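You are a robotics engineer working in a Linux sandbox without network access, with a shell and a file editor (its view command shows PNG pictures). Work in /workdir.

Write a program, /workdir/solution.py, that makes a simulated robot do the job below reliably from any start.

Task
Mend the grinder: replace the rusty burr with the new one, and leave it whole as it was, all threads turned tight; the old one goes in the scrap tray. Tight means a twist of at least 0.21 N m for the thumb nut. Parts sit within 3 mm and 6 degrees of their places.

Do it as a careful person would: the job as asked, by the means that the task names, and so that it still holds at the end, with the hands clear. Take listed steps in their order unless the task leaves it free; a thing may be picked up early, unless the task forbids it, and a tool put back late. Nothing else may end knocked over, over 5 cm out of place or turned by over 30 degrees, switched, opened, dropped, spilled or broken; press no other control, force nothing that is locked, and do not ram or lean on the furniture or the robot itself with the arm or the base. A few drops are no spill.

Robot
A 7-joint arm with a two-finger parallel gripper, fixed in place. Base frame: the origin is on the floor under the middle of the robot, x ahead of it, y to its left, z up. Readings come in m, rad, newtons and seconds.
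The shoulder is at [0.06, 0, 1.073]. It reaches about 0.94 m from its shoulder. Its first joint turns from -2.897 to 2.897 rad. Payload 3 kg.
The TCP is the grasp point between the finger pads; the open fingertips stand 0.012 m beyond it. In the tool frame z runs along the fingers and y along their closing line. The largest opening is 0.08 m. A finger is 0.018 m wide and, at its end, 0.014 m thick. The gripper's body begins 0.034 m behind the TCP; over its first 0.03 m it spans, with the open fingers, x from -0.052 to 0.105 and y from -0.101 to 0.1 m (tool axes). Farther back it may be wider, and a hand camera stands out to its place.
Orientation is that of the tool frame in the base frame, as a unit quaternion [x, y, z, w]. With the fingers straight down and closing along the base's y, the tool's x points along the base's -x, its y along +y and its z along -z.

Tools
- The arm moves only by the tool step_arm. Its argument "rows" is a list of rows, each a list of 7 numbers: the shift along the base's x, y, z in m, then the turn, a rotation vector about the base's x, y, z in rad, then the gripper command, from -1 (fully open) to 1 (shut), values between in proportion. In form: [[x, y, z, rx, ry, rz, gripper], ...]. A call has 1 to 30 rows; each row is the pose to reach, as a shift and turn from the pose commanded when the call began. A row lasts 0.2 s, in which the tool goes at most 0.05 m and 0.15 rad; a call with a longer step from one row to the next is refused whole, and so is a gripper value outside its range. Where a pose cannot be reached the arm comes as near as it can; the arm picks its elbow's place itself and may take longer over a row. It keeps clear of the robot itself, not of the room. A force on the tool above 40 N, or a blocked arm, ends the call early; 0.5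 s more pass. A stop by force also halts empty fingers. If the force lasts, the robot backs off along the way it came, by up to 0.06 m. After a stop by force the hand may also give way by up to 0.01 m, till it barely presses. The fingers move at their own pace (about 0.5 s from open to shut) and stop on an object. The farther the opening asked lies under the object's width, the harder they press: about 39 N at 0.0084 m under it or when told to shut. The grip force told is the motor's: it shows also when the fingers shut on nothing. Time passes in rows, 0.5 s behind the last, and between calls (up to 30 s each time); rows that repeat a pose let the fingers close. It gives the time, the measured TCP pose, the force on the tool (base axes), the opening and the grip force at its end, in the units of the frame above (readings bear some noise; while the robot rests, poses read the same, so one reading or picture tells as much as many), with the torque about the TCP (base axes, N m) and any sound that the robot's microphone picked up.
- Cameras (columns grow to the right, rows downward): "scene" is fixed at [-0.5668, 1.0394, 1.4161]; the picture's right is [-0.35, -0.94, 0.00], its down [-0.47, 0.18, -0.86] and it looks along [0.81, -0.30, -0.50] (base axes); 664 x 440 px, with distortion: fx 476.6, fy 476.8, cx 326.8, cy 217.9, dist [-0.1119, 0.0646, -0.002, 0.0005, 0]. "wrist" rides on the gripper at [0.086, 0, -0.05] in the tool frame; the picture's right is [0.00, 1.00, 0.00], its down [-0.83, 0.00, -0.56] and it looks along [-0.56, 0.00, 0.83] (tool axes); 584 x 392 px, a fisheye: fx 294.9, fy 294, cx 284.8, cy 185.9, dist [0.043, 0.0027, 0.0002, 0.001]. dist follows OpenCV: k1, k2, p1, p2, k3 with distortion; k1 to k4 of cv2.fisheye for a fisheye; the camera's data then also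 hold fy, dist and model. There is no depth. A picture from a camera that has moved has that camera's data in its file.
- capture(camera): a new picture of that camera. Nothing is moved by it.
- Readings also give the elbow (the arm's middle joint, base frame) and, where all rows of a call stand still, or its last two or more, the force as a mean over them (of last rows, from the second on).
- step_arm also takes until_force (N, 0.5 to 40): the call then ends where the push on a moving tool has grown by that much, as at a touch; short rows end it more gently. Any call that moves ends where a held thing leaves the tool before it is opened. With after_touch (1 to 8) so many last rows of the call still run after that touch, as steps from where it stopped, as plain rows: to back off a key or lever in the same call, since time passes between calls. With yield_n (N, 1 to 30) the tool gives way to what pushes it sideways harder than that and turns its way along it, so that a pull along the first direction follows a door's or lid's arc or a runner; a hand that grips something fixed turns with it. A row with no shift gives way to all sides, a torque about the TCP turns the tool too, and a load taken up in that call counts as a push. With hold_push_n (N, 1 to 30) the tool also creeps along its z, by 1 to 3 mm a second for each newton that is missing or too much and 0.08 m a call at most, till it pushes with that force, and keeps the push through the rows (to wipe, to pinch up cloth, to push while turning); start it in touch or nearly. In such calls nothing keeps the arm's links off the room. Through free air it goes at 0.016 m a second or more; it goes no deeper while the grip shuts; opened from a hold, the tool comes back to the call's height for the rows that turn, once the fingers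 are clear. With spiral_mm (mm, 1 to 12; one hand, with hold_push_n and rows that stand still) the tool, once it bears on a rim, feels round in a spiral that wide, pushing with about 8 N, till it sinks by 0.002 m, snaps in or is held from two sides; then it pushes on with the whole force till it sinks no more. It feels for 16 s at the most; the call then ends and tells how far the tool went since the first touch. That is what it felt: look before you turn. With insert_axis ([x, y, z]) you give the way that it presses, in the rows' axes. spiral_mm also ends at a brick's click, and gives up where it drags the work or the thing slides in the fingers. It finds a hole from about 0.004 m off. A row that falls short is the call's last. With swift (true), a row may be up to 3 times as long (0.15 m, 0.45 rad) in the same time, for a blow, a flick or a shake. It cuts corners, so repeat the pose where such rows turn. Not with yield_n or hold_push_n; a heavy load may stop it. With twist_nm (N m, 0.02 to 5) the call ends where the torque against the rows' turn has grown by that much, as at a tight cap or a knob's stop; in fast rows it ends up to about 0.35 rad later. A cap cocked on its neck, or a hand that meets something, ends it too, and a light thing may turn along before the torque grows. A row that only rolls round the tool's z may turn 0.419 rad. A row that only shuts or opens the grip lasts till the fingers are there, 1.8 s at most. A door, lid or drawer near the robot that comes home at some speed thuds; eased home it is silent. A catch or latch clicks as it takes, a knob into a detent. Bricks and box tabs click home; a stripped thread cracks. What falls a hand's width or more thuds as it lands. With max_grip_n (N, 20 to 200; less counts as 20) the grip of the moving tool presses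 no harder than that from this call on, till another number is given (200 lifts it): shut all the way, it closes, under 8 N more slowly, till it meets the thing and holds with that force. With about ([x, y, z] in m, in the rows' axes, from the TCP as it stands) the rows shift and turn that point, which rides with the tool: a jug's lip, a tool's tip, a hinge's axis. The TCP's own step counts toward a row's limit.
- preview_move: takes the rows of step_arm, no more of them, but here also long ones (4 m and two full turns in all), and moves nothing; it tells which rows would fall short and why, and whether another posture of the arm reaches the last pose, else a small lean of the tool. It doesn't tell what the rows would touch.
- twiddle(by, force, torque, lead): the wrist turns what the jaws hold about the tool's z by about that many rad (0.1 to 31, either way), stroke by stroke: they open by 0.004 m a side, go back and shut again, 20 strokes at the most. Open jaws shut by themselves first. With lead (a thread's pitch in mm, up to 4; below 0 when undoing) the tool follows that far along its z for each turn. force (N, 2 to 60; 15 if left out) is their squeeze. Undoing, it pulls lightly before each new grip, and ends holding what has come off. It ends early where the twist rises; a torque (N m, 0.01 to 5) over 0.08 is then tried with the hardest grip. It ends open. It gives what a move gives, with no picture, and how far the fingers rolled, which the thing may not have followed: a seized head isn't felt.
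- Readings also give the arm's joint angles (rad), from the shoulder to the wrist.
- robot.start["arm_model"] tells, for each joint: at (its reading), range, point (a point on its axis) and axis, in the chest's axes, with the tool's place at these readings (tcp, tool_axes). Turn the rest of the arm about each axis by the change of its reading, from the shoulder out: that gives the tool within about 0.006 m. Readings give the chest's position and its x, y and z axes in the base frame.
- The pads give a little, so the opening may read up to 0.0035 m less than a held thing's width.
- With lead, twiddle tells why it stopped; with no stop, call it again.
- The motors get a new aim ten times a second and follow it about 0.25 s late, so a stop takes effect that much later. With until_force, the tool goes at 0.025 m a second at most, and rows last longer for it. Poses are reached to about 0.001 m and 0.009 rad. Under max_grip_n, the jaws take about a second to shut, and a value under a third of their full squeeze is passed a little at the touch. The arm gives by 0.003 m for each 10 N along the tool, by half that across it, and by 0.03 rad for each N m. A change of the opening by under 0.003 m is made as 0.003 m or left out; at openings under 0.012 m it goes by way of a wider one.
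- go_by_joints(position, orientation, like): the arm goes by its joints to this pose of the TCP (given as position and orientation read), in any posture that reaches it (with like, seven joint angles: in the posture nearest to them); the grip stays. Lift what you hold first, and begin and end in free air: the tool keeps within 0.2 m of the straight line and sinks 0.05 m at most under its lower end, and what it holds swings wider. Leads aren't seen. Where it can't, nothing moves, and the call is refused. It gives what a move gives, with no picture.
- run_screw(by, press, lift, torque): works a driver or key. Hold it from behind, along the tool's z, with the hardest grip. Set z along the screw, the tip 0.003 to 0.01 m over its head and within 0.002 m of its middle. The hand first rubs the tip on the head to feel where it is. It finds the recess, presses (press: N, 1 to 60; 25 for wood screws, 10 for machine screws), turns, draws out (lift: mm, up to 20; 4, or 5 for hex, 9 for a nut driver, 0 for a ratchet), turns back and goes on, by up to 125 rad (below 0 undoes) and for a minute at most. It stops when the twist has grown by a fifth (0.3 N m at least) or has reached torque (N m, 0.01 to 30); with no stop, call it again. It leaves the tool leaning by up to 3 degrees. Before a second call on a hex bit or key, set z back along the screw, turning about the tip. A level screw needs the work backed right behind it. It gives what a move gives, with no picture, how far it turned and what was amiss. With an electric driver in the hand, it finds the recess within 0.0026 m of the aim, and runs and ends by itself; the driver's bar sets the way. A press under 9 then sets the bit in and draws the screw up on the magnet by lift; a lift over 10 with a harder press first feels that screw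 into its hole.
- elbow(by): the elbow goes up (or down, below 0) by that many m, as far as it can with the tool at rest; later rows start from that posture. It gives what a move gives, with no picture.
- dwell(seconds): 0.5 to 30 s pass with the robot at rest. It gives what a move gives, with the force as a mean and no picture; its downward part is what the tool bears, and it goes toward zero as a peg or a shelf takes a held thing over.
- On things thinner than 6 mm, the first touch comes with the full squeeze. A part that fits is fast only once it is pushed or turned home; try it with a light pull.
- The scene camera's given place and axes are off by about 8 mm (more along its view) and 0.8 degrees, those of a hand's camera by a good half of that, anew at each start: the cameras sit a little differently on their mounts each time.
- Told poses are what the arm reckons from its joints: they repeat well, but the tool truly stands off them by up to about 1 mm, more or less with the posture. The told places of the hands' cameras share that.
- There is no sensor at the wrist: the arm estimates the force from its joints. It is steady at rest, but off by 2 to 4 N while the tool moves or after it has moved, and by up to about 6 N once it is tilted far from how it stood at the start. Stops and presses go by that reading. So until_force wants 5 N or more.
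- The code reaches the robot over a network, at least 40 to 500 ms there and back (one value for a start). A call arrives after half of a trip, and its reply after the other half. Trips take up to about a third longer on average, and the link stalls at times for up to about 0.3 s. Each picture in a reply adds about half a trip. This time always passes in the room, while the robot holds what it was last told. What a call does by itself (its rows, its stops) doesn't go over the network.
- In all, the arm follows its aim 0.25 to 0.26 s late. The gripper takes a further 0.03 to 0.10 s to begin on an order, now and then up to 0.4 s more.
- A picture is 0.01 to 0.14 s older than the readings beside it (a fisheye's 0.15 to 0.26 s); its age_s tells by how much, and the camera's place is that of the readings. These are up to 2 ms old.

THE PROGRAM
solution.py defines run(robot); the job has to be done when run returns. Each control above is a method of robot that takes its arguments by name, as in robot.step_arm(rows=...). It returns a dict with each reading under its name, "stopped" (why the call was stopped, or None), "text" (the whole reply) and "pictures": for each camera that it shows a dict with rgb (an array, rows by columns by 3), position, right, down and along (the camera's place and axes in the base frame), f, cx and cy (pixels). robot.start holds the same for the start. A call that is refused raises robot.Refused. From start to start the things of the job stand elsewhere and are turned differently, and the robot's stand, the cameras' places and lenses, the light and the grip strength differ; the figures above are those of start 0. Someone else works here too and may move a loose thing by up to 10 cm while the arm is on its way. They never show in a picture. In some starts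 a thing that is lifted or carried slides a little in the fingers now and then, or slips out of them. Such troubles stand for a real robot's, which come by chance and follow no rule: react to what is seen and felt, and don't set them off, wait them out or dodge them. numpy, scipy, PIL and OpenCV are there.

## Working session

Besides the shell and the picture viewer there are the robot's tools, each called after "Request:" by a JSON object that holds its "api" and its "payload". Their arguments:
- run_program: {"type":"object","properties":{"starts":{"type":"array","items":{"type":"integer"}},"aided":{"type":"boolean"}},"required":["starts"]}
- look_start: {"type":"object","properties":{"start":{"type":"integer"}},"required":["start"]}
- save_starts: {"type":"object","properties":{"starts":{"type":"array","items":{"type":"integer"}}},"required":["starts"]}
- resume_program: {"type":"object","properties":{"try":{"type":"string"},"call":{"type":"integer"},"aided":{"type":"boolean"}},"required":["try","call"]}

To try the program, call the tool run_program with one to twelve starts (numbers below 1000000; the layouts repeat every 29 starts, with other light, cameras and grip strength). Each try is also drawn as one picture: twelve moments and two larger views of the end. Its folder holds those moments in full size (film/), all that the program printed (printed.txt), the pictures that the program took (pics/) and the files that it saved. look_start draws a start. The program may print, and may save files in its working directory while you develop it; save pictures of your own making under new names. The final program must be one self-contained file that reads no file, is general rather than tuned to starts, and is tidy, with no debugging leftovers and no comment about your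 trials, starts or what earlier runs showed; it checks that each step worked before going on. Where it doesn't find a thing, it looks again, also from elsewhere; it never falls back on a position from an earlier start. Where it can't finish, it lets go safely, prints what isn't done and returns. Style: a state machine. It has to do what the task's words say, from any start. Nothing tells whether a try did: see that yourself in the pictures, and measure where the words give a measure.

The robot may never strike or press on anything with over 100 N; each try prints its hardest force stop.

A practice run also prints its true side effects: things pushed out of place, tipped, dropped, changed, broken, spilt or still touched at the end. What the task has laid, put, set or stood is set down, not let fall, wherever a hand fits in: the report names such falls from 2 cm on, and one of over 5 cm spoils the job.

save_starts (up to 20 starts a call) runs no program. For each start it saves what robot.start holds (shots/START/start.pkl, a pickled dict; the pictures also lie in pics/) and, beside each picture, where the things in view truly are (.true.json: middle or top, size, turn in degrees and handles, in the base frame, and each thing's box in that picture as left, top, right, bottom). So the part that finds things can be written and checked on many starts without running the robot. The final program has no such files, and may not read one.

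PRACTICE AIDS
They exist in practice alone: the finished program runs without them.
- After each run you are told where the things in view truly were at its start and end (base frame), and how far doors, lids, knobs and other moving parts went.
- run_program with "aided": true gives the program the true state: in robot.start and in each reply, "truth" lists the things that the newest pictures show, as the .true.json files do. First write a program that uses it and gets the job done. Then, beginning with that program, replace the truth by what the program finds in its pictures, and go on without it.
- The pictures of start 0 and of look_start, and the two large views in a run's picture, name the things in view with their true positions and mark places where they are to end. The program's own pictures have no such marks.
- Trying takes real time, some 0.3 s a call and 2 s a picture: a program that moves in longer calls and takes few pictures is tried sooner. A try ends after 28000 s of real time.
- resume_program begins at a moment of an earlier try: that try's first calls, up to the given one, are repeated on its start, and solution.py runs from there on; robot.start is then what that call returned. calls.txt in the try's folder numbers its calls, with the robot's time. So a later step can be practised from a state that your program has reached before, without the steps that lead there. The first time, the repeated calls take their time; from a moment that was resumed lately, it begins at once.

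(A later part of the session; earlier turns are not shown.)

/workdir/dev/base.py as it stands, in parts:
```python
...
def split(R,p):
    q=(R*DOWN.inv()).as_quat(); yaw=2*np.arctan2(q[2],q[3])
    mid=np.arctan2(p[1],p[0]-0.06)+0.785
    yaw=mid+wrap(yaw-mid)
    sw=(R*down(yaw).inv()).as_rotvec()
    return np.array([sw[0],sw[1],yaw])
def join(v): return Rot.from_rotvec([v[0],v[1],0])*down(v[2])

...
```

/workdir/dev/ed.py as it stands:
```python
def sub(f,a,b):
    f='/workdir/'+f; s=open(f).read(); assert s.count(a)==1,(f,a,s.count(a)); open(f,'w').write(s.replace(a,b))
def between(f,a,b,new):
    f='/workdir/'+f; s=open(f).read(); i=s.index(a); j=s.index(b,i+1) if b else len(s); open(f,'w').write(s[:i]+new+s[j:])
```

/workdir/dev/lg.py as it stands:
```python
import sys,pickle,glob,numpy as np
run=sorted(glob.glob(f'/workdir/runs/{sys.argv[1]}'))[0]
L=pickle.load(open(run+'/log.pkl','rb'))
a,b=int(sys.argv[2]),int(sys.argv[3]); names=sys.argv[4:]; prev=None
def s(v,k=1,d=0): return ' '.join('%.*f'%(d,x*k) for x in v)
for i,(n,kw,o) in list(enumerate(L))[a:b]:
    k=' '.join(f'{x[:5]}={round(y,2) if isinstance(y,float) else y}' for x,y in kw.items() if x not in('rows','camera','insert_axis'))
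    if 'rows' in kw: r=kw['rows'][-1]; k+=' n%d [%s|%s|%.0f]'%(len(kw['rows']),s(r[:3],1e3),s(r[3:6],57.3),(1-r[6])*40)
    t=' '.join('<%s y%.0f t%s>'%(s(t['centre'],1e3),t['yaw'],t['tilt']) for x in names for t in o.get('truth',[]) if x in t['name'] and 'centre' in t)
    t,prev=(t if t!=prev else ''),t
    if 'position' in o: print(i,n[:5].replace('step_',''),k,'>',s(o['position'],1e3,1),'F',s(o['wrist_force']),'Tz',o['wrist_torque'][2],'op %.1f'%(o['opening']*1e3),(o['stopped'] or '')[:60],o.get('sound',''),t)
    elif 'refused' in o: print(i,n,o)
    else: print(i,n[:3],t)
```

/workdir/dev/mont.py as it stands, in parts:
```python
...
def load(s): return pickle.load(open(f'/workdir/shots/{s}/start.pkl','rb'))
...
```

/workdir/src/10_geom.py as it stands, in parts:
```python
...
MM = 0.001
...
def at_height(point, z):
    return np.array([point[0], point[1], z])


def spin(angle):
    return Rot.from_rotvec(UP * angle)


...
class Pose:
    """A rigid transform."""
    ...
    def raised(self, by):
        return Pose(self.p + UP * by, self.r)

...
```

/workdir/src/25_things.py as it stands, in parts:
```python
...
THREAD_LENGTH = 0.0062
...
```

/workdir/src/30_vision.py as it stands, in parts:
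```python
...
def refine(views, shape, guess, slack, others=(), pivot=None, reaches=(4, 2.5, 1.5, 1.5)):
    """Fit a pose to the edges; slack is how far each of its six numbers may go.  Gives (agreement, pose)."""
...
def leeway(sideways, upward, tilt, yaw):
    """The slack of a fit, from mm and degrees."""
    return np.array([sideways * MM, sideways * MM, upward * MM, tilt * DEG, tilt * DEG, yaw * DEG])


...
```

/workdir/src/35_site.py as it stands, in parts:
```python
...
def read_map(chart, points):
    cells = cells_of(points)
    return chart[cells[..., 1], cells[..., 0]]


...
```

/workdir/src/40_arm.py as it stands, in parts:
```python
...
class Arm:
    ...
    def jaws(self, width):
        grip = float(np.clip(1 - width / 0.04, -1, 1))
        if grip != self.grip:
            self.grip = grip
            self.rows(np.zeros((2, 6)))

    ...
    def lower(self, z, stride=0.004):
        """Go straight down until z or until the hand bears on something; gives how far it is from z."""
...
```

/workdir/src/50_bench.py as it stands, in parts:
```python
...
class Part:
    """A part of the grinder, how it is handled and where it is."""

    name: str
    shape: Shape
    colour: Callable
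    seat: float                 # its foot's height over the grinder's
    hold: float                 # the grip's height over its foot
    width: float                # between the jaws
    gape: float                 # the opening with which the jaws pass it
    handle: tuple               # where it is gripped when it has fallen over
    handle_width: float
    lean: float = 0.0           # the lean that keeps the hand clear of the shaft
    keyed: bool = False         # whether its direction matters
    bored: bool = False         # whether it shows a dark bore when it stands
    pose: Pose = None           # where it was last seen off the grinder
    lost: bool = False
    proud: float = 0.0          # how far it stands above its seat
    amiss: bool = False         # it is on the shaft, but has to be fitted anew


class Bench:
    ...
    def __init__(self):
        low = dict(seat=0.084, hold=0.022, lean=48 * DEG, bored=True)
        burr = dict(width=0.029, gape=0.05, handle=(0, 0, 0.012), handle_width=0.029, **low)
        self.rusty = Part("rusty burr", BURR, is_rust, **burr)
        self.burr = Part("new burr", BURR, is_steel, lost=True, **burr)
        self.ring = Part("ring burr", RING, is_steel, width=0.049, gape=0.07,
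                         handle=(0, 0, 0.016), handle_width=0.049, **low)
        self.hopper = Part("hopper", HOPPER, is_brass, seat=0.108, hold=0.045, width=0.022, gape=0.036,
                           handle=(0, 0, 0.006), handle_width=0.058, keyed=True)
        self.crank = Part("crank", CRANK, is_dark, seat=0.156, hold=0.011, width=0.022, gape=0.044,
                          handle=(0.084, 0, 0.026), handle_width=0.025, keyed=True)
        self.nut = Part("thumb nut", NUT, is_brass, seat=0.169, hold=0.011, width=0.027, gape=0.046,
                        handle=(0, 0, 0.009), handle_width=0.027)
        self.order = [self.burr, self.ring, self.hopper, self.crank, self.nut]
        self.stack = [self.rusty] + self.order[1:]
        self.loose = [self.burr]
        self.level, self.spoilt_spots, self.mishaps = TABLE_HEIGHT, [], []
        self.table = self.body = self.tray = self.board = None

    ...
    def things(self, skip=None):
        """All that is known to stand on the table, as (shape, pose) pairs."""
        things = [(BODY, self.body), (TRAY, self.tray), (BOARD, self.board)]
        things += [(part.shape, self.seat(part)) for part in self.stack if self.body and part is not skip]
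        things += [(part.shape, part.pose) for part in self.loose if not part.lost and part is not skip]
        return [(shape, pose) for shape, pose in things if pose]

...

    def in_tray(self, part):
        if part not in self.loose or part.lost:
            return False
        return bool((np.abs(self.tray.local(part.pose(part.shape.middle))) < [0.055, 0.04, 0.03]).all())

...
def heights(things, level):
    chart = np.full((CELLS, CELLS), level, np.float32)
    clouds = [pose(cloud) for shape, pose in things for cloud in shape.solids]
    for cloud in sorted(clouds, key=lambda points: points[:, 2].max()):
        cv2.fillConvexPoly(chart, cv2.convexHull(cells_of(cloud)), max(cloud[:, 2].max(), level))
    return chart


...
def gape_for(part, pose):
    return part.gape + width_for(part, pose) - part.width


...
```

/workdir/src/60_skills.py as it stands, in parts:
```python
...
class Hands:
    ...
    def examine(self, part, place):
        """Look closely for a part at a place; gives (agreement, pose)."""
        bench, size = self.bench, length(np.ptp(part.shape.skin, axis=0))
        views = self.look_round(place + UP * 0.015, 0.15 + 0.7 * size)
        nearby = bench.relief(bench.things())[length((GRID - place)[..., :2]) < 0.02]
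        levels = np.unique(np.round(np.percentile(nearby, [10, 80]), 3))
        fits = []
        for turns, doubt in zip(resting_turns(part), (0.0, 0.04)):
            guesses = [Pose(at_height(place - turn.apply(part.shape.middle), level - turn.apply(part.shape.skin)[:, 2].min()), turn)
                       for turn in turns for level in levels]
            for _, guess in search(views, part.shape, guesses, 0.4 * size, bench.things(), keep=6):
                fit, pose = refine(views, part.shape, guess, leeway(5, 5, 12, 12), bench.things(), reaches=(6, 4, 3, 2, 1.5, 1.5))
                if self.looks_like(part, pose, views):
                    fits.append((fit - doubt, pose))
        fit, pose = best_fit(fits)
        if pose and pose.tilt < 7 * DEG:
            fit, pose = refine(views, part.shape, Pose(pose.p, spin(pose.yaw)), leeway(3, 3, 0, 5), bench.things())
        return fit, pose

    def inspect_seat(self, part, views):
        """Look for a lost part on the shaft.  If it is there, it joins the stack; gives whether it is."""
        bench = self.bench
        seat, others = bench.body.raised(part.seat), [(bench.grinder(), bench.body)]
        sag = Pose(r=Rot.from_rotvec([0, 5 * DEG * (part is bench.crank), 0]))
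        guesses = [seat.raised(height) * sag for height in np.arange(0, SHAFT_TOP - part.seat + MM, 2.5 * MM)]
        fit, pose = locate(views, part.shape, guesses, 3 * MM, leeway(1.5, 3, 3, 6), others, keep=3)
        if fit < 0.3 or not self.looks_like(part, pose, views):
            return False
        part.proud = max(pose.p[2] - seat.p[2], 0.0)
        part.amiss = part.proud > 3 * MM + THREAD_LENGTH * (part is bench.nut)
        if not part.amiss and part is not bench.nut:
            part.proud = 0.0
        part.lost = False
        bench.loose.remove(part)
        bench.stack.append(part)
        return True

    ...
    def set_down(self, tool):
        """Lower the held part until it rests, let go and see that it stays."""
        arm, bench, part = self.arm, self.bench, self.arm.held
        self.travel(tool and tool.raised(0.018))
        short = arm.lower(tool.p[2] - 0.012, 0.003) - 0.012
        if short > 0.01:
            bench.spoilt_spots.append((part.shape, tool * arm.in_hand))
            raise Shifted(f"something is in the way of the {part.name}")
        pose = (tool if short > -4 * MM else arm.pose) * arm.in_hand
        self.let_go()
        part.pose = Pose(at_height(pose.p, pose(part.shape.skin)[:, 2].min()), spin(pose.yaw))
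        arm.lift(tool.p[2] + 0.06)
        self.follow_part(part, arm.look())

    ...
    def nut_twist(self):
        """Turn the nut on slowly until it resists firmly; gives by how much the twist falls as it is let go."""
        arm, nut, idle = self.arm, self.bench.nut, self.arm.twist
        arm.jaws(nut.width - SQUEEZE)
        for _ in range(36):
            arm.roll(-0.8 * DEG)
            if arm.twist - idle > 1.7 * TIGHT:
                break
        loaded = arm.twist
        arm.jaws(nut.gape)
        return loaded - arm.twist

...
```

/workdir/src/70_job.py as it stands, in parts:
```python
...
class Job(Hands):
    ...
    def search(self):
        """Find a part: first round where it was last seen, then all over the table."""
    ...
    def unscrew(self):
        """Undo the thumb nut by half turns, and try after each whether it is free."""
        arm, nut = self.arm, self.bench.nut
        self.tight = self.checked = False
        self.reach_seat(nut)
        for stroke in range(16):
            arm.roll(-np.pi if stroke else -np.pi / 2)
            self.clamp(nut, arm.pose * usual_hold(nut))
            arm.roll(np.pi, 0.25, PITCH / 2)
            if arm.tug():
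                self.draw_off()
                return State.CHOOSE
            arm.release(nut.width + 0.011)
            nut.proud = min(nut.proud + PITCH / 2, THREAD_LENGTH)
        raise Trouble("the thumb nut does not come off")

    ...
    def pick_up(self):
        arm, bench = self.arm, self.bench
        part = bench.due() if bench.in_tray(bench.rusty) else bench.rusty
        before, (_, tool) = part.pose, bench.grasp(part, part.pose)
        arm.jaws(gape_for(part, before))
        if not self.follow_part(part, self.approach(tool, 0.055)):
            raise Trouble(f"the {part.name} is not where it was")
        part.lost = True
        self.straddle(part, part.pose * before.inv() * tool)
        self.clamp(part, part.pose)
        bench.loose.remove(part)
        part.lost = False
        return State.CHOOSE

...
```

```bash
cd /workdir; cut -c1-170 runs/030_start25/trace.txt | grep -v "follow_body\|== done" | head -50; echo; cut -c1-170 runs/030_start26/trace.txt | grep -v "follow_body"
```

```text
#16 survey 0.69 [278.8 662.  718.9] -36.9 | err [ 6.8  3.  -1.1] 0.1
#41 feel_nut_top 0.9076
#41 calibrate 0.53 [272.4 658.9 720.6] -36.0 | err [ 0.4 -0.1  0.6] 1.0 mount [ 0.5 -3.4 -2.6 -6.8 11.5 -8.7]
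#49 regain_posture 
#52 examine new burr 0.45 [131.6 713.4 733.8] tilt 0.0 | err [ 0.6  1.4 -1.2] tilt 0
#138 follow_hold thumb nut 0.70 off [ 0.5  0.  -2.3] lean 1.1  1.6 | err [0.3 0.6 0.8] tilt 1
#138 parking thumb nut cost 1.8
#143 lower 10.6 [200.6 540.6 735.6]
#146 follow_part thumb nut True 0.68 [200.4 540.  728.4] tilt 0.2 | err [-1.6  1.  -0.6] tilt 0
#156 follow_hold crank 0.57 off [ 1.2 -0.9 -4.7] lean 0.0  0.2 | err [-0.1  0.6 -0.3] tilt 5 dyaw 1.3
#156 parking crank cost 1.7
#160 lower 6.3 [460.1 581.7 741.6]
#163 follow_part crank True 0.68 [482.5 547.  742.8] tilt 0.7 | err [-1.5  3.  -4.2] tilt 0 dyaw 0.9
#174 follow_hold hopper 0.69 off [-0.3  0.4  0.3] lean -0.0  0.3 | err [-0.5  0.6  0.1] tilt 0 dyaw 1.0
#174 parking hopper cost 2.4
#178 lower 11.9 [ 20.1 579.7 768.2]
#181 follow_part hopper True 0.85 [ 20.1 580.3 744.2] tilt 0.2 | err [-0.9  1.3  0.2] tilt 0 dyaw 0.8
#192 follow_hold ring burr 0.80 off [ 0.5 -0.2 -0.5] lean 47.7  0.7 | err [0.6 0.5 0.8] tilt 0
#192 parking ring burr cost 1.7
#197 lower 11.9 [362.  558.8 745.1]
#200 follow_part ring burr True 0.61 [360.4 561.  737.1] tilt 0.3 | err [-0.6  2.   1.1] tilt 0
#214 follow_hold rusty burr 0.71 off [0.9 0.4 1.1] lean 48.5  14.8 | err [1.4 1.2 2.6] tilt 14
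#214 follow_tray 0.62
#219 lower 10.0 [ 21.4 774.9 749. ]
#222 follow_part rusty burr True 0.80 [ 21.1 774.3 739.7] tilt 0.4 | err [1.1 0.3 0.7] tilt 0
#226 follow_part new burr True 0.72 [130.  712.2 734.7] tilt 0.3 | err [-1.   0.2 -0.3] tilt 0
#231 follow_hold new burr 0.75 off [ 0.1  0.4 -0.9] lean 0.3  0.2 | err [-1.2  0.4 -0.4] tilt 0
#231 parking new burr cost 1.9
#235 lower 11.9 [-59.  660.6 746.5]
#238 follow_part new burr True 0.62 [-59.  660.7 735.9] tilt 0.3 | err [-0.   0.7  0.9] tilt 0
#241 follow_part new burr True 0.81 [-58.6 660.3 736.3] tilt 0.5 | err [0.4 0.3 1.3] tilt 0
#249 follow_hold new burr 0.78 off [ 0.6 -0.5  0.5] lean 48.4  0.4 | err [1.2 0.4 2. ] tilt 1
#253 lower 7.3 [269.6 659.9 829.4]
#260 inspect_seat new burr True 0.69 amiss False [272.1 657.6 820.9] tilt 1.1 | err [ 0.1 -0.4  1.9] tilt 0
#264 follow_part ring burr True 0.61 [360.7 560.9 737.5] tilt 0.5 | err [-0.3  1.9  1.5] tilt 0
#272 follow_hold ring burr 0.76 off [ 0.6 -0.3 -0.2] lean 48.0  0.6 | err [0.7 1.  1.2] tilt 1
#276 lower 6.3 [270.1 659.  829.1]
#283 inspect_seat ring burr True 0.72 amiss False [272.3 657.2 821.4] tilt 0.8 | err [0.3 0.2 1.4] tilt 0
#287 follow_part hopper True 0.82 [ 20.2 580.7 744.6] tilt 0.4 | err [-0.8  1.7  0.6] tilt 0 dyaw 0.8
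#295 follow_hold hopper 0.70 off [0.1 0.1 0.4] lean -0.6  0.7 | err [ 0.3 -0.1  1.2] tilt 1 dyaw 0.8
#299 lower 6.8 [271.9 658.8 877. ]
#306 inspect_seat hopper True 0.80 amiss False [271.9 658.7 853.1] tilt 0.3 | err [-0.1  0.7  1.1] tilt 0 dyaw 1.1
#307 pick_up TROUBLE there is no room for the hand 0.80
#324 survey 0.79 [274.2 664.3 720.6] -35.9 | err [2.2 6.3 0.6] 1.1
#324 pick_up TROUBLE there is no room for the hand 0.79
#338 survey 0.77 [273.6 658.8 720.6] -35.4 | err [1.6 0.8 0.6] 1.6
#338 pick_up TROUBLE there is no room for the hand 0.77
#352 survey 0.78 [274.5 661.7 720.6] -35.9 | err [2.5 3.7 0.6] 1.1
#352 pick_up TROUBLE there is no room for the hand 0.78
#368 survey 0.79 [274.4 664.1 720.6] -35.8 | err [2.4 6.1 0.6] 1.2

#16 survey 0.77 [400.5 420.9 723.5] 29.6 | err [2.5 1.9 3.5] -0.4
#41 feel_nut_top 0.9069
#41 calibrate 0.65 [398.4 419.5 719.9] 30.0 | err [ 0.4  0.5 -0.1] 0.0 mount [ 0.2 -5.7 -0.2 -7.3 -4.7 -1.3]
#48 regain_posture 
#51 examine new burr 0.66 [604.6 439.  740. ] tilt 30.0 | err [0.6 0.  0. ] tilt 29
#51 search == done t 103
#135 unscrew == done t 239
#136 follow_hold thumb nut 0.70 off [ 0.4 -0.3 -0.6] lean 0.2  0.4 | err [ 0.4  0.3 -0.6] tilt 1
#136 parking thumb nut cost 2.0
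#140 lower 11.7 [260.4 540.3 734.2]
#143 follow_part thumb nut True 0.59 [260.6 540.5 728.3] tilt 0.1 | err [ 0.6  0.5 -0.7] tilt 0
#143 set_aside == done t 256
#152 take_off == done t 270
#153 follow_hold crank 0.64 off [0.2 0.4 0.6] lean -7.3  7.1 | err [ 0.4  0.5 -2.1] tilt 6 dyaw 0.2
#153 parking crank cost 2.1
#157 lower 12.3 [600.8 519.4 733.6]
#160 follow_part crank True 0.71 [585.8 560.  737.7] tilt 0.1 | err [-0.2  1.  -1.3] tilt 0 dyaw -0.3
#160 set_aside == done t 286
#170 take_off == done t 304
#171 follow_hold hopper 0.71 off [-0.8 -0.  -0.4] lean -0.6  0.5 | err [-0.4  0.3  0.5] tilt 0 dyaw -0.4
#171 parking hopper cost 1.3
#175 lower 11.9 [440.7 581.1 768.3]
#178 follow_part hopper True 0.83 [440.8 580.5 744.5] tilt 0.1 | err [-0.2  0.5  0.5] tilt 0 dyaw 0.0
#178 set_aside == done t 320
#188 take_off == done t 340
#189 follow_hold ring burr 0.86 off [-0.6 -0.7  1.3] lean 47.8  0.1 | err [-0.5 -0.2  1.1] tilt 0
#189 parking ring burr cost 1.5
#193 lower 12.7 [462.8 319.4 743.4]
#196 follow_part ring burr True 0.70 [460.2 321.2 736.8] tilt 0.3 | err [0.2 0.2 0.8] tilt 0
#196 set_aside == done t 357
#206 take_off == done t 378
#209 follow_hold rusty burr 0.79 off [-0.4 -0.4  1.1] lean 48.6  15.0 | err [-0.2 -0.5  0.5] tilt 14
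#209 follow_tray 0.65
#213 lower 11.2 [298.5 634.5 749.4]
#216 follow_part rusty burr True 0.78 [295.6 634.4 739.1] tilt 0.3 | err [0.6 0.4 0.1] tilt 0
#216 scrap == done t 400
#220 follow_part new burr False 0.09 [612.5 434.5 739.9] tilt 30.0 | err [ 56.5 -42.5   4.9] tilt 0
#220 pick_up TROUBLE the new burr is not where it was 0.09
#221 recover == done t 422
#237 examine new burr 0.67 [556.5 476.9 734.8] tilt 0.0 | err [ 0.5 -0.1 -0.2] tilt 0
#237 search == done t 446
#242 follow_part new burr True 0.80 [555.9 477.2 735.6] tilt 0.3 | err [-0.1  0.2  0.6] tilt 0
#246 pick_up == done t 465
#249 follow_hold new burr 0.82 off [-0.3  0.6  0.8] lean 48.3  0.2 | err [-1.2 -0.6  2. ] tilt 1
#253 lower 7.8 [399.6 420.1 828.9]
#260 inspect_seat new burr True 0.60 amiss False [399.  419.2 818.9] tilt 2.1 | err [ 1.   0.2 -0.1] tilt 0
#260 fit == done t 493
#264 follow_part ring burr True 0.56 [460.2 320.2 735.8] tilt 0.3 | err [ 0.2 -0.8 -0.2] tilt 0
#268 pick_up == done t 509
#271 follow_hold ring burr 0.81 off [-0.4  0.4  1.1] lean 48.4  0.3 | err [ 0.  -0.6  0.6] tilt 0
#275 lower 6.7 [401.  421.  827.5]
#282 inspect_seat ring burr True 0.76 amiss False [399.9 419.3 820.2] tilt 1.1 | err [ 0.9 -0.7  0.2] tilt 0
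#282 fit == done t 538
#286 follow_part hopper True 0.79 [441.  580.3 744.4] tilt 0.1 | err [-0.   0.3  0.4] tilt 0 dyaw 0.1
#289 pick_up == done t 550
#292 follow_hold hopper 0.73 off [-0.6  0.  -0.5] lean 0.0  0.2 | err [-0.5  0.4  0.3] tilt 0 dyaw -0.1
#295 lower 6.4 [399.1 420.  876.8]
#302 inspect_seat hopper True 0.80 amiss False [398.5 419.8 852.5] tilt 0.1 | err [ 0.5 -0.2  0.5] tilt 0 dyaw -0.1
#302 fit == done t 574
#306 follow_part crank True 0.72 [585.6 560.4 737. ] tilt 0.3 | err [-0.4  1.4 -2. ] tilt 0 dyaw -0.4
#309 pick_up == done t 587
#313 follow_hold crank 0.78 off [ 0.4  0.2 -0.5] lean -1.7  1.5 | err [ 1.9  1.7 -2.9] tilt 0 dyaw 0.3
#316 lower 4.6 [399.3 419.8 889. ]
#323 inspect_seat crank True 0.63 amiss True [436.9 442.2 892.5] tilt 7.2 | err [-0.1  0.2 -0.5] tilt 8 dyaw 0.1
#323 fit == done t 613
#333 lower 0.3 [399.1 419.6 892.9]
#334 take_off TROUBLE the hand was held back on its way up 0.67
#335 recover == done t 631
#342 inspect_seat crank True 0.62 amiss True [437.  441.5 894.1] tilt 6.2 | err [-0.  -0.5  1.1] tilt 8 dyaw -0.5
#342 search == done t 640
#352 take_off == done t 655
#355 follow_hold crank 0.76 off [0.8 0.1 0.1] lean -8.1  8.0 | err [ 0.6  0.5 -1. ] tilt 7 dyaw 0.0
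#355 fit == done t 658
#356 follow_hold crank 0.73 off [ 1.4  0.3 -0.3] lean -8.0  8.0 | err [ 1.1  0.7 -1.4] tilt 7 dyaw 0.2
#356 parking crank cost 2.1
#360 lower 11.7 [600.5 517.5 733.7]
#363 follow_part crank True 0.62 [583.4 557.8 738.1] tilt 0.2 | err [ 0.4  0.8 -0.9] tilt 0 dyaw -0.1
#363 set_aside == done t 675
#367 follow_part crank True 0.62 [583.8 557.6 737.2] tilt 0.3 | err [ 0.8  0.6 -1.8] tilt 0 dyaw -0.1
#371 pick_up == done t 685
#374 follow_hold crank 0.73 off [ 1.3  0.9 -0.1] lean -1.5  1.4 | err [ 1.8  1.  -2.6] tilt 0 dyaw 0.4
#377 lower 4.8 [397.7 418.7 888.7]
#384 inspect_seat crank True 0.60 amiss True [437.5 441.9 892.5] tilt 7.7 | err [ 0.5  0.9 -0.5] tilt 8 dyaw 0.2
#384 fit == done t 710
#393 take_off == done t 723
#396 follow_hold crank 0.75 off [1.1 0.7 0.2] lean -8.7  8.9 | err [ 0.2  0.6 -1.5] tilt 9 dyaw -0.1
#396 fit == done t 725
#397 follow_hold crank 0.76 off [ 1.6  1.  -0.1] lean -8.7  9.0 | err [ 0.7  0.8 -1.8] tilt 9 dyaw -0.2
#397 parking crank cost 2.1
#401 lower 12.1 [581.6 538.4 733.8]
#404 follow_part crank True 0.72 [564.8 579.5 737.9] tilt 0.3 | err [-0.2  0.5 -1.1] tilt 0 dyaw 0.2
#404 set_aside == done t 743
#408 follow_part crank True 0.73 [564.5 580.  737.1] tilt 0.5 | err [-0.5  1.  -1.9] tilt 0 dyaw 0.2
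#412 pick_up == done t 753
#416 follow_hold crank 0.75 off [ 0.5  0.2 -0.4] lean -1.6  1.4 | err [ 2.1  1.1 -2.8] tilt 0 dyaw -0.0
#420 lower 4.7 [398.7 420.  889. ]
#427 inspect_seat crank True 0.63 amiss True [437.2 442.5 892.7] tilt 8.1 | err [ 0.2  0.5 -0.3] tilt 9 dyaw 0.2
#427 fit == done t 780
#436 take_off == done t 792
#439 follow_hold crank 0.72 off [ 0.7  0.7 -0. ] lean -9.3  9.0 | err [ 0.8  1.  -1.5] tilt 8 dyaw -0.1
#439 fit == done t 795
#440 follow_hold crank 0.73 off [ 1.4  1.  -0.4] lean -9.1  8.8 | err [ 1.4  1.3 -1.8] tilt 8 dyaw 0.0
#440 parking crank cost 2.1
#444 lower 11.9 [601.5 517.4 733.9]
#447 follow_part crank True 0.73 [584.5 558.4 737.9] tilt 0.2 | err [-0.5  1.4 -1.1] tilt 0 dyaw -0.5
#447 set_aside == done t 812
#451 follow_part crank True 0.71 [584.4 558.8 737. ] tilt 0.5 | err [-0.6  1.8 -2. ] tilt 0 dyaw -0.4
#455 pick_up == done t 823
#458 follow_hold crank 0.77 off [ 0.7  0.4 -0.5] lean -1.9  1.6 | err [ 2.7  1.4 -3.7] tilt 0 dyaw 0.5
#461 lower 4.2 [399.2 420.5 888.6]
#468 inspect_seat crank True 0.63 amiss True [437.4 442.  892.8] tilt 8.4 | err [ 0.4 -0.  -0.2] tilt 9 dyaw 0.4
#468 fit == done t 848
#477 take_off == done t 860
#480 follow_hold crank 0.73 off [ 0.9  0.5 -0.6] lean -9.6  9.6 | err [ 0.4  0.7 -1.2] tilt 9 dyaw 0.1
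#480 fit == done t 863
#481 follow_hold crank 0.76 off [ 1.6  0.9 -1.3] lean -9.5  9.5 | err [ 1.2  1.  -1.7] tilt 9 dyaw -0.1
#481 parking crank cost 2.1
#485 lower 11.1 [581.1 537.7 733.9]
#488 follow_part crank True 0.69 [563.8 579.  737.5] tilt 0.1 | err [-0.2  1.  -1.5] tilt 0 dyaw 0.0
#488 set_aside == done t 880
#492 follow_part crank True 0.69 [563.7 579.2 736.9] tilt 0.3 | err [-0.3  1.2 -2.1] tilt 0 dyaw 0.1
#496 pick_up == done t 890
#500 follow_hold crank 0.73 off [ 0.7  0.6 -0.7] lean -1.4  1.5 | err [ 2.2  1.2 -2.9] tilt 1 dyaw -0.2
#504 lower 4.2 [398.9 420.2 888.8]
#511 inspect_seat crank True 0.64 amiss True [436.8 442.6 892.8] tilt 8.4 | err [-0.2  0.6 -0.2] tilt 9 dyaw 0.2
#511 fit == done t 918
#520 take_off == done t 930
#523 follow_hold crank 0.69 off [ 1.1  0.6 -0.3] lean -9.3  9.4 | err [ 0.5  0.5 -1.3] tilt 9 dyaw 0.1
#523 fit == done t 933
#524 follow_hold crank 0.74 off [ 1.6  1.  -0.7] lean -9.1  9.3 | err [ 1.   0.8 -1.6] tilt 9 dyaw 0.0
#524 parking crank cost 2.1
#528 lower 11.5 [581.7 538.5 733.8]
#531 follow_part crank True 0.70 [564.2 579.4 737.7] tilt 0.1 | err [ 0.2  0.4 -1.3] tilt 0 dyaw 0.1
#531 set_aside == done t 950
#535 follow_part crank True 0.66 [564.2 579.9 736.9] tilt 0.2 | err [ 0.2  0.9 -2.1] tilt 0 dyaw 0.0
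#538 pick_up == done t 960
#542 follow_hold crank 0.71 off [ 1.   0.9 -0.4] lean -1.1  1.1 | err [ 2.3  1.  -3.1] tilt 0 dyaw -0.3
#546 lower 4.8 [398.8 419.4 889. ]
#553 inspect_seat crank True 0.62 amiss True [437.5 441.2 892.5] tilt 7.5 | err [ 0.5  0.2 -0.5] tilt 8 dyaw 0.3
#553 fit == done t 986
#562 take_off == done t 999
#565 follow_hold crank 0.64 off [ 0.3  0.2 -0.3] lean -8.8  9.0 | err [-0.3  0.5 -2.1] tilt 8 dyaw -0.0
#565 fit == done t 1002
#566 follow_hold crank 0.69 off [ 0.8  0.4 -0.6] lean -8.8  9.1 | err [ 0.2  0.8 -2.4] tilt 8 dyaw 0.1
#566 parking crank cost 2.1
#570 lower 11.6 [581.4 538.8 733.9]
#573 follow_part crank True 0.69 [565.2 580.1 737.8] tilt 0.1 | err [ 0.2  1.1 -1.2] tilt 0 dyaw 0.1
#573 set_aside == done t 1019
#577 follow_part crank True 0.71 [565.  580.6 737.1] tilt 0.2 | err [-0.   1.6 -1.9] tilt 0 dyaw 0.0
#581 pick_up == done t 1030
#584 follow_hold crank 0.73 off [ 0.6  0.4 -0.5] lean -1.1  1.2 | err [ 2.7  1.2 -3.1] tilt 0 dyaw 0.6
#588 lower 4.6 [398.6 419.8 889. ]
#595 inspect_seat crank True 0.64 amiss False [436.3 442.3 892.5] tilt 5.9 | err [ 0.3  0.3 -0.5] tilt 6 dyaw 0.3
#595 fit == done t 1056
#599 follow_part thumb nut True 0.65 [260.5 540.5 728.2] tilt 0.1 | err [ 0.5  0.5 -0.8] tilt 0
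#602 pick_up == done t 1068
#605 follow_hold thumb nut 0.69 off [ 0.1 -1.1  0.8] lean 0.1  0.1 | err [-0.4  0.2 -0.9] tilt 0
#609 lower 10.0 [398.1 421.1 912.3]
#610 feel_for_hole [397.7 420.3 907.8]
#611 lower 5.6 [397.7 420.3 907.9]
#618 inspect_seat thumb nut True 0.69 amiss False [397.9 419.3 903.7] tilt 1.2 | err [-0.1  0.3 -0.3] tilt 0
#618 fit == done t 1107
#630 nut_stroke False 153 proud 5.4
#647 nut_stroke False 49 proud 3.8
#656 nut_stroke False 96 proud 3.0
#685 nut_stroke True 48 proud 0.0
#687 nut_twist 0.22
#692 nut_stroke True 34 proud 0.0
#694 nut_twist 0.14
#699 nut_stroke True 6 proud 0.0
#701 nut_twist 0.18
#706 nut_stroke True 8 proud 0.0
#708 nut_twist 0.22
#713 nut_stroke True 11 proud 0.0
#715 nut_twist 0.26
#720 nut_stroke True 13 proud 0.0
#723 nut_twist 0.39
#724 tighten == done t 1321
#731 crank_skew -1.2 fit 0.61 body 0.62 [398.1 419.6 719.9] 30.2 | err [ 0.1  0.6 -0.1] 0.2 true [30.0, 29.0]
#738 feel_nut_top 0.9070
#742 follow_tray 0.71
#742 follow_part rusty burr True 0.76 [295.5 633.7 739.4] tilt 0.6 | err [ 0.5 -0.3  0.4] tilt 0
#742 check == done t 1350
#744 finish == done t 1360
```

```bash
cd /workdir && python3 - <<'E'
import sys; sys.path.insert(0,'dev')
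from ed import *
A='src/40_arm.py'; B='src/50_bench.py'; S='src/60_skills.py'; J='src/70_job.py'
sub(S,"        pose = (tool if short > -4 * MM else arm.pose) * arm.in_hand\n","        pose = tool * arm.in_hand\n")
sub(S,"""        short = arm.lower(tool.p[2] - 0.012, 0.003) - 0.012
        if short > 0.01:
""","""        if arm.lower(tool.p[2] - 0.008, 0.003) > 0.018:
""")
sub(S,"        part.pose = Pose(at_height(pose.p, pose(part.shape.skin)[:, 2].min()), spin(pose.yaw))\n","        part.pose = bench.standing(part, pose)\n")
sub(S,"""            fit, pose = refine(views, part.shape, Pose(pose.p, spin(pose.yaw)), leeway(3, 3, 0, 5), bench.things())
""","""            fit, pose = refine(views, part.shape, Pose(pose.p, spin(pose.yaw)), leeway(3, 3, 0, 5), bench.things())
            pose = pose.raised(np.clip(bench.standing(part, pose).p[2] - pose.p[2], 0, 3 * MM))
""")
sub(B,"    def in_tray(self","""    def standing(self, part, pose):
        \"\"\"The pose of a part that stands upright on whatever is under that pose.\"\"\"
        return Pose(at_height(pose.p, read_map(heights(self.things(part), self.level), pose.p)), spin(pose.yaw))

    def in_tray(self""")
sub(B,"    keyed: bool = False ","    play: float = 3 * MM        # how far above its seat it may stand before the nut is run down\n    keyed: bool = False ")
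sub(B,"handle_width=0.025, keyed=True)","handle_width=0.025, play=5.5 * MM, keyed=True)")
sub(B,"handle_width=0.027)","handle_width=0.027, play=THREAD_LENGTH + 3 * MM)")
sub(S,"part.proud > 3 * MM + THREAD_LENGTH * (part is bench.nut)","part.proud > part.play")
sub(S,"""        arm, nut, idle = self.arm, self.bench.nut, self.arm.twist
""","""        arm, nut = self.arm, self.bench.nut
        arm.jaws(nut.gape)
        idle = arm.twist
""")
sub(J,"""        arm.jaws(gape_for(part, before))
""","""        part.lost = True
        arm.jaws(gape_for(part, before))
""")
E
sed -n '/def pick_up/,/def set_aside/p' src/70_job.py; ./mk.sh dev; python3 dev/lg.py 030_start25 150 163 "grinder crank" | cut -c1-220
```

```text
    def pick_up(self):
        arm, bench = self.arm, self.bench
        part = bench.due() if bench.in_tray(bench.rusty) else bench.rusty
        before, (_, tool) = part.pose, bench.grasp(part, part.pose)
        part.lost = True
        arm.jaws(gape_for(part, before))
        if not self.follow_part(part, self.approach(tool, 0.055)):
            raise Trouble(f"the {part.name} is not where it was")
        part.lost = True
        self.straddle(part, part.pose * before.inv() * tool)
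        self.clamp(part, part.pose)
        bench.loose.remove(part)
        part.lost = False
        return State.CHOOSE

    def set_aside(self):
1811 solution.py
150 cap <308 632 892 y-37 t5>
151   n3 [0 1 -20|0 0 -0|44] > 271.8 658.2 930.3 F -1 -3 -0 Tz 0.1 op 43.3   
152  until=7 n8 [0 0 -40|0 0 0|44] > 271.7 658.6 891.1 F -2 -3 -0 Tz 0.07 op 43.3   
153   n2 [0 0 0|0 0 0|11] > 271.7 658.6 891.2 F -2 -2 0 Tz 0.05 op 21.8   <308 632 893 y-37 t5>
154  until=11 n4 [0 0 36|0 0 0|11] > 271.7 658.6 927.4 F -0 0 -2 Tz -0.23 op 21.8   <308 632 928 y-37 t5>
155 cap 
156 cap 
157   n24 [187 -77 -144|-0 -0 -21|11] > 459.2 581.3 783.4 F -1 -1 -0 Tz -0.14 op 21.8   <483 543 785 y-58 t5>
158   n4 [-0 0 -18|-0 -0 -0|11] > 459.2 581.5 764.7 F -1 -1 -1 Tz 0.11 op 21.8   <483 543 766 y-58 t5>
159  until=7 n10 [0 0 -29|0 0 0|11] > 460.0 582.2 741.6 F -2 -1 2 Tz -0.02 op 21.8 stopped in row 10: the force on the tool changed by as much   <483 545 747 y-58 t0>
160  until=7 n3 [0 0 -6|0 0 0|11] > 460.1 581.7 741.6 F -2 -1 0 Tz -0.04 op 21.8 stopped in row 3: the force on the tool changed by as much a  <483 544 747 y-58 t0>
161   n2 [0 0 0|0 0 0|44] > 460.1 581.7 741.6 F -2 -1 -0 Tz -0.04 op 43.8   <484 544 747 y-58 t0>
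162  until=11 n6 [0 0 66|0 0 0|44] > 459.5 581.1 806.9 F -1 -2 -1 Tz -0.04 op 43.8   
```

Request:
{"api": "run_program", "payload": {"starts": [25,26,9,10], "aided": true}}

```text
start 25: the program ran to its end; ended at 1106 s after 600 calls; force stops 0; side effects: none; picture: runs/031_start25/film.png
truly, at the start (base frame, m): hand grinder body middle [0.272, 0.659, 0.81], turned -37.0 degrees; new burr middle [0.131, 0.712, 0.735], turned 108.0 degrees; ring burr middle [0.272, 0.659, 0.82], turned -37.0 degrees; bean hopper middle [0.272, 0.659, 0.852], turned -37.0 degrees; grinder crank middle [0.306, 0.633, 0.895], turned -37.0 degrees; thumb nut middle [0.272, 0.659, 0.898], turned -37.0 degrees; mill scrap top [0.024, 0.775, 0.724], turned -39.0 degrees; grinder parts board middle [0.537, 0.541, 0.73], turned -18.0 degrees
truly, at the end (base frame, m): hand grinder body middle [0.27, 0.66, 0.81], turned -37.0 degrees; ring burr middle [0.269, 0.66, 0.82], turned -36.0 degrees; bean hopper middle [0.269, 0.66, 0.852], turned -37.0 degrees; grinder crank middle [0.303, 0.633, 0.895], turned -39.0 degrees; thumb nut middle [0.27, 0.66, 0.898], turned 24.0 degrees; rusty burr middle [0.023, 0.77, 0.739], turned 7.0 degrees; mill scrap top [0.024, 0.775, 0.724], turned -39.0 degrees
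pick_up: the hopper is not where it was
the thumb nut is tight at 0.43 N m
the grinder is mended, and the rusty burr is in the scrap tray

start 26: the program ran to its end; ended at 879 s after 449 calls; force stops 0; side effects: none; picture: runs/031_start26/film.png
truly, at the start (base frame, m): hand grinder body middle [0.398, 0.419, 0.81], turned 30.0 degrees; new burr middle [0.604, 0.439, 0.74], turned 122.0 degrees; ring burr middle [0.398, 0.419, 0.82], turned 30.0 degrees; bean hopper middle [0.398, 0.419, 0.852], turned 30.0 degrees; grinder crank middle [0.435, 0.441, 0.895], turned 30.0 degrees; thumb nut middle [0.398, 0.419, 0.898], turned 30.0 degrees; rusty burr middle [0.398, 0.419, 0.819], turned 30.0 degrees; mill scrap top [0.301, 0.635, 0.724], turned -24.0 degrees
truly, at the end (base frame, m): hand grinder body middle [0.398, 0.419, 0.81], turned 30.0 degrees; new burr middle [0.398, 0.42, 0.819], turned -117.0 degrees; ring burr middle [0.397, 0.419, 0.82], turned 41.0 degrees; bean hopper middle [0.398, 0.419, 0.852], turned 31.0 degrees; grinder crank middle [0.435, 0.44, 0.895], turned 28.0 degrees; thumb nut middle [0.398, 0.419, 0.898], turned 99.0 degrees; rusty burr middle [0.3, 0.638, 0.739], turned 71.0 degrees; mill scrap top [0.301, 0.635, 0.724], turned -24.0 degrees; scrap tray middle [0.301, 0.635, 0.734], turned -24.0 degrees
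pick_up: the new burr is not where it was
the thumb nut is tight at 0.42 N m
the grinder is mended, and the rusty burr is in the scrap tray

start 9: the program ran to its end; ended at 967 s after 505 calls; force stops 0; side effects: none; picture: runs/031_start9/film.png
truly, at the start (base frame, m): hand grinder body middle [0.708, 0.041, 0.81], turned -46.0 degrees; new burr middle [0.54, -0.222, 0.739], turned 95.0 degrees; ring burr middle [0.708, 0.041, 0.82], turned -46.0 degrees; bean hopper middle [0.708, 0.041, 0.852], turned -46.0 degrees; grinder crank middle [0.738, 0.01, 0.895], turned -46.0 degrees; thumb nut middle [0.708, 0.041, 0.898], turned -46.0 degrees; mill scrap top [0.638, 0.247, 0.724], turned -87.0 degrees
truly, at the end (base frame, m): hand grinder body middle [0.708, 0.043, 0.81], turned -47.0 degrees; ring burr middle [0.708, 0.043, 0.82], turned -42.0 degrees; bean hopper middle [0.709, 0.043, 0.852], turned -48.0 degrees; grinder crank middle [0.738, 0.012, 0.895], turned -46.0 degrees; thumb nut middle [0.708, 0.043, 0.898], turned 23.0 degrees; rusty burr middle [0.641, 0.248, 0.739], turned -108.0 degrees; mill scrap top [0.638, 0.247, 0.724], turned -87.0 degrees; scrap tray middle [0.638, 0.247, 0.734], turned -87.0 degrees
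the thumb nut is tight at 0.42 N m
the thumb nut is tight at 0.40 N m
the grinder is mended, and the rusty burr is in the scrap tray

start 10: the program ran to its end; ended at 943 s after 544 calls; force stops 0; side effects: none; picture: runs/031_start10/film.png
truly, at the start (base frame, m): hand grinder body middle [0.387, 0.454, 0.81], turned -8.0 degrees; new burr middle [0.537, 0.333, 0.739], turned 70.0 degrees; ring burr middle [0.387, 0.454, 0.82], turned -8.0 degrees; bean hopper middle [0.387, 0.454, 0.852], turned -8.0 degrees; grinder crank middle [0.429, 0.448, 0.895], turned -8.0 degrees; thumb nut middle [0.387, 0.454, 0.898], turned -8.0 degrees; rusty burr middle [0.387, 0.454, 0.819], turned -8.0 degrees; mill scrap top [0.363, 0.675, 0.724], turned -83.0 degrees
truly, at the end (base frame, m): hand grinder body middle [0.387, 0.455, 0.81], turned -8.0 degrees; new burr middle [0.387, 0.455, 0.819], turned 92.0 degrees; ring burr middle [0.387, 0.456, 0.82], turned -9.0 degrees; bean hopper middle [0.387, 0.456, 0.852], turned -9.0 degrees; grinder crank middle [0.429, 0.448, 0.895], turned -9.0 degrees; thumb nut middle [0.387, 0.455, 0.898], turned 4.0 degrees; rusty burr middle [0.363, 0.675, 0.739], turned 114.0 degrees; mill scrap top [0.363, 0.675, 0.724], turned -83.0 degrees
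take_off: the hopper has slipped out of the fingers
the thumb nut is tight at 0.41 N m
the thumb nut is tight at 0.31 N m
the grinder is mended, and the rusty burr is in the scrap tray
```

```bash
cd /workdir; cat > dev/sum.py <<'E'
import sys,glob,re,pickle,numpy as np
for run in sorted(glob.glob('/workdir/runs/%s*'%sys.argv[1])):
    T=open(run+'/trace.txt').read().splitlines(); m={}
    for l in T:
        w=l.split()
        if 'TROUBLE' in l or ' False' in l and w[1]!='inspect_seat': continue
        f=re.search(r' (\d\.\d\d)( |$)',l)
        if f and w[1] in('survey','calibrate','follow_body','follow_part','follow_hold','follow_tray','examine','inspect_seat'): m.setdefault(w[1],[]).append(float(f.group(1)))
    L=pickle.load(open(run+'/log.pkl','rb')); tr={}; t0={}
    for _,_,o in L:
        for x in o.get('truth') or []: tr[x['name']]=x; t0.setdefault(x['name'],x)
    print('==',run.split('/')[-1],len(L),' '.join('%s %.2f'%(k.replace('follow_',''),min(v)) for k,v in m.items()),'| feel',sum('feel_for' in l for l in T),'regain',[l.split()[0] for l in T if 'regain' in l],'parks',sum(' parking' in l for l in T))
    for l in T:
        if re.search('TROUBLE|amiss True|inspect_seat.* False \d|give_up',l): print('  ',l[:130])
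    print('   twist',[l.split()[2] for l in T if ' nut_twist' in l],'skew',[(l.split()[2],l.split('true')[1]) for l in T if 'crank_skew' in l and 'true' in l],'top',[l.split()[2] for l in T if 'feel_nut_top' in l])
    for i,(n,k,o) in enumerate(L):
        if o.get('sound') or 'leant' in o.get('text',''): print('   #%d'%i,o.get('sound'),'leant' in o['text'])
        if 'refused' in o: print('   #%d refused'%i,o['refused'][:100])
    if tr:
        b=tr['hand grinder body']; print('   end',*['%s %s t%s'%(n.split()[0],np.round((np.array(tr[n]['centre'])-b['centre'])*1e3).astype(int),tr[n]['tilt']) for n in('new burr','ring burr','bean hopper','thumb nut')],'crank t',tr['grinder crank']['tilt'],'body moved',np.round((np.array(b['centre'])-t0['hand grinder body']['centre'])*1e3))
E
python3 dev/sum.py 031
```

```text
== 031_start10 545 survey 0.74 calibrate 0.72 examine 0.60 body 0.53 hold 0.54 part 0.57 inspect_seat 0.63 tray 0.59 | feel 0 regain [] parks 4
   #167 take_off TROUBLE the hopper has slipped out of the fingers 0.83
   twist ['0.29', '0.02', '0.41', '0.31'] skew [('-7.9', ' [-8.0, -16.0]'), ('-1.2', ' [-8.0, -9.0]')] top ['0.9070', '0.9069']
   end new [0 0 9] t0 ring [ 0  1 10] t0 bean [ 0  1 42] t0 thumb [ 0  0 88] t0 crank t 0 body moved [0. 1. 0.]
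== 031_start25 601 survey 0.69 calibrate 0.49 examine 0.42 body 0.52 hold 0.56 part 0.58 tray 0.58 inspect_seat 0.51 | feel 1 regain ['#47'] parks 5
   #282 pick_up TROUBLE the hopper is not where it was 0.06
   twist ['0.02', '0.03', '0.02', '0.26', '0.43'] skew [('-2.5', ' [-37.0, -39.0]')] top ['0.9075', '0.9077']
   end new [-1  0  9] t0 ring [-1  0 10] t0 bean [-1  0 42] t0 thumb [ 0  0 88] t0 crank t 0 body moved [-2.  1.  0.]
== 031_start26 450 survey 0.77 calibrate 0.66 examine 0.67 body 0.49 hold 0.67 part 0.57 tray 0.66 inspect_seat 0.61 | feel 1 regain ['#48'] parks 4
   #221 pick_up TROUBLE the new burr is not where it was 0.11
   twist ['0.42'] skew [('-1.6', ' [30.0, 28.0]')] top ['0.9071', '0.9072']
   end new [0 1 9] t0 ring [-1  0 10] t0 bean [ 0  0 42] t0 thumb [ 0  0 88] t0 crank t 0 body moved [0. 0. 0.]
== 031_start9 506 survey 0.80 calibrate 0.73 examine 0.69 body 0.58 hold 0.61 part 0.58 tray 0.55 inspect_seat 0.60 | feel 0 regain [] parks 4
   twist ['0.42', '0.40'] skew [('-8.8', ' [-47.0, -54.0]'), ('-0.3', ' [-47.0, -46.0]')] top ['0.9066', '0.9068']
   end new [0 0 9] t0 ring [ 0  0 10] t0 bean [ 1  0 42] t0 thumb [ 0  0 88] t0 crank t 0 body moved [0. 2. 0.]/workdir/dev/sum.py:14: SyntaxWarning: invalid escape sequence '\d'
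  if re.search('TROUBLE|amiss True|inspect_seat.* False \d|give_up',l): print('  ',l[:130])
```

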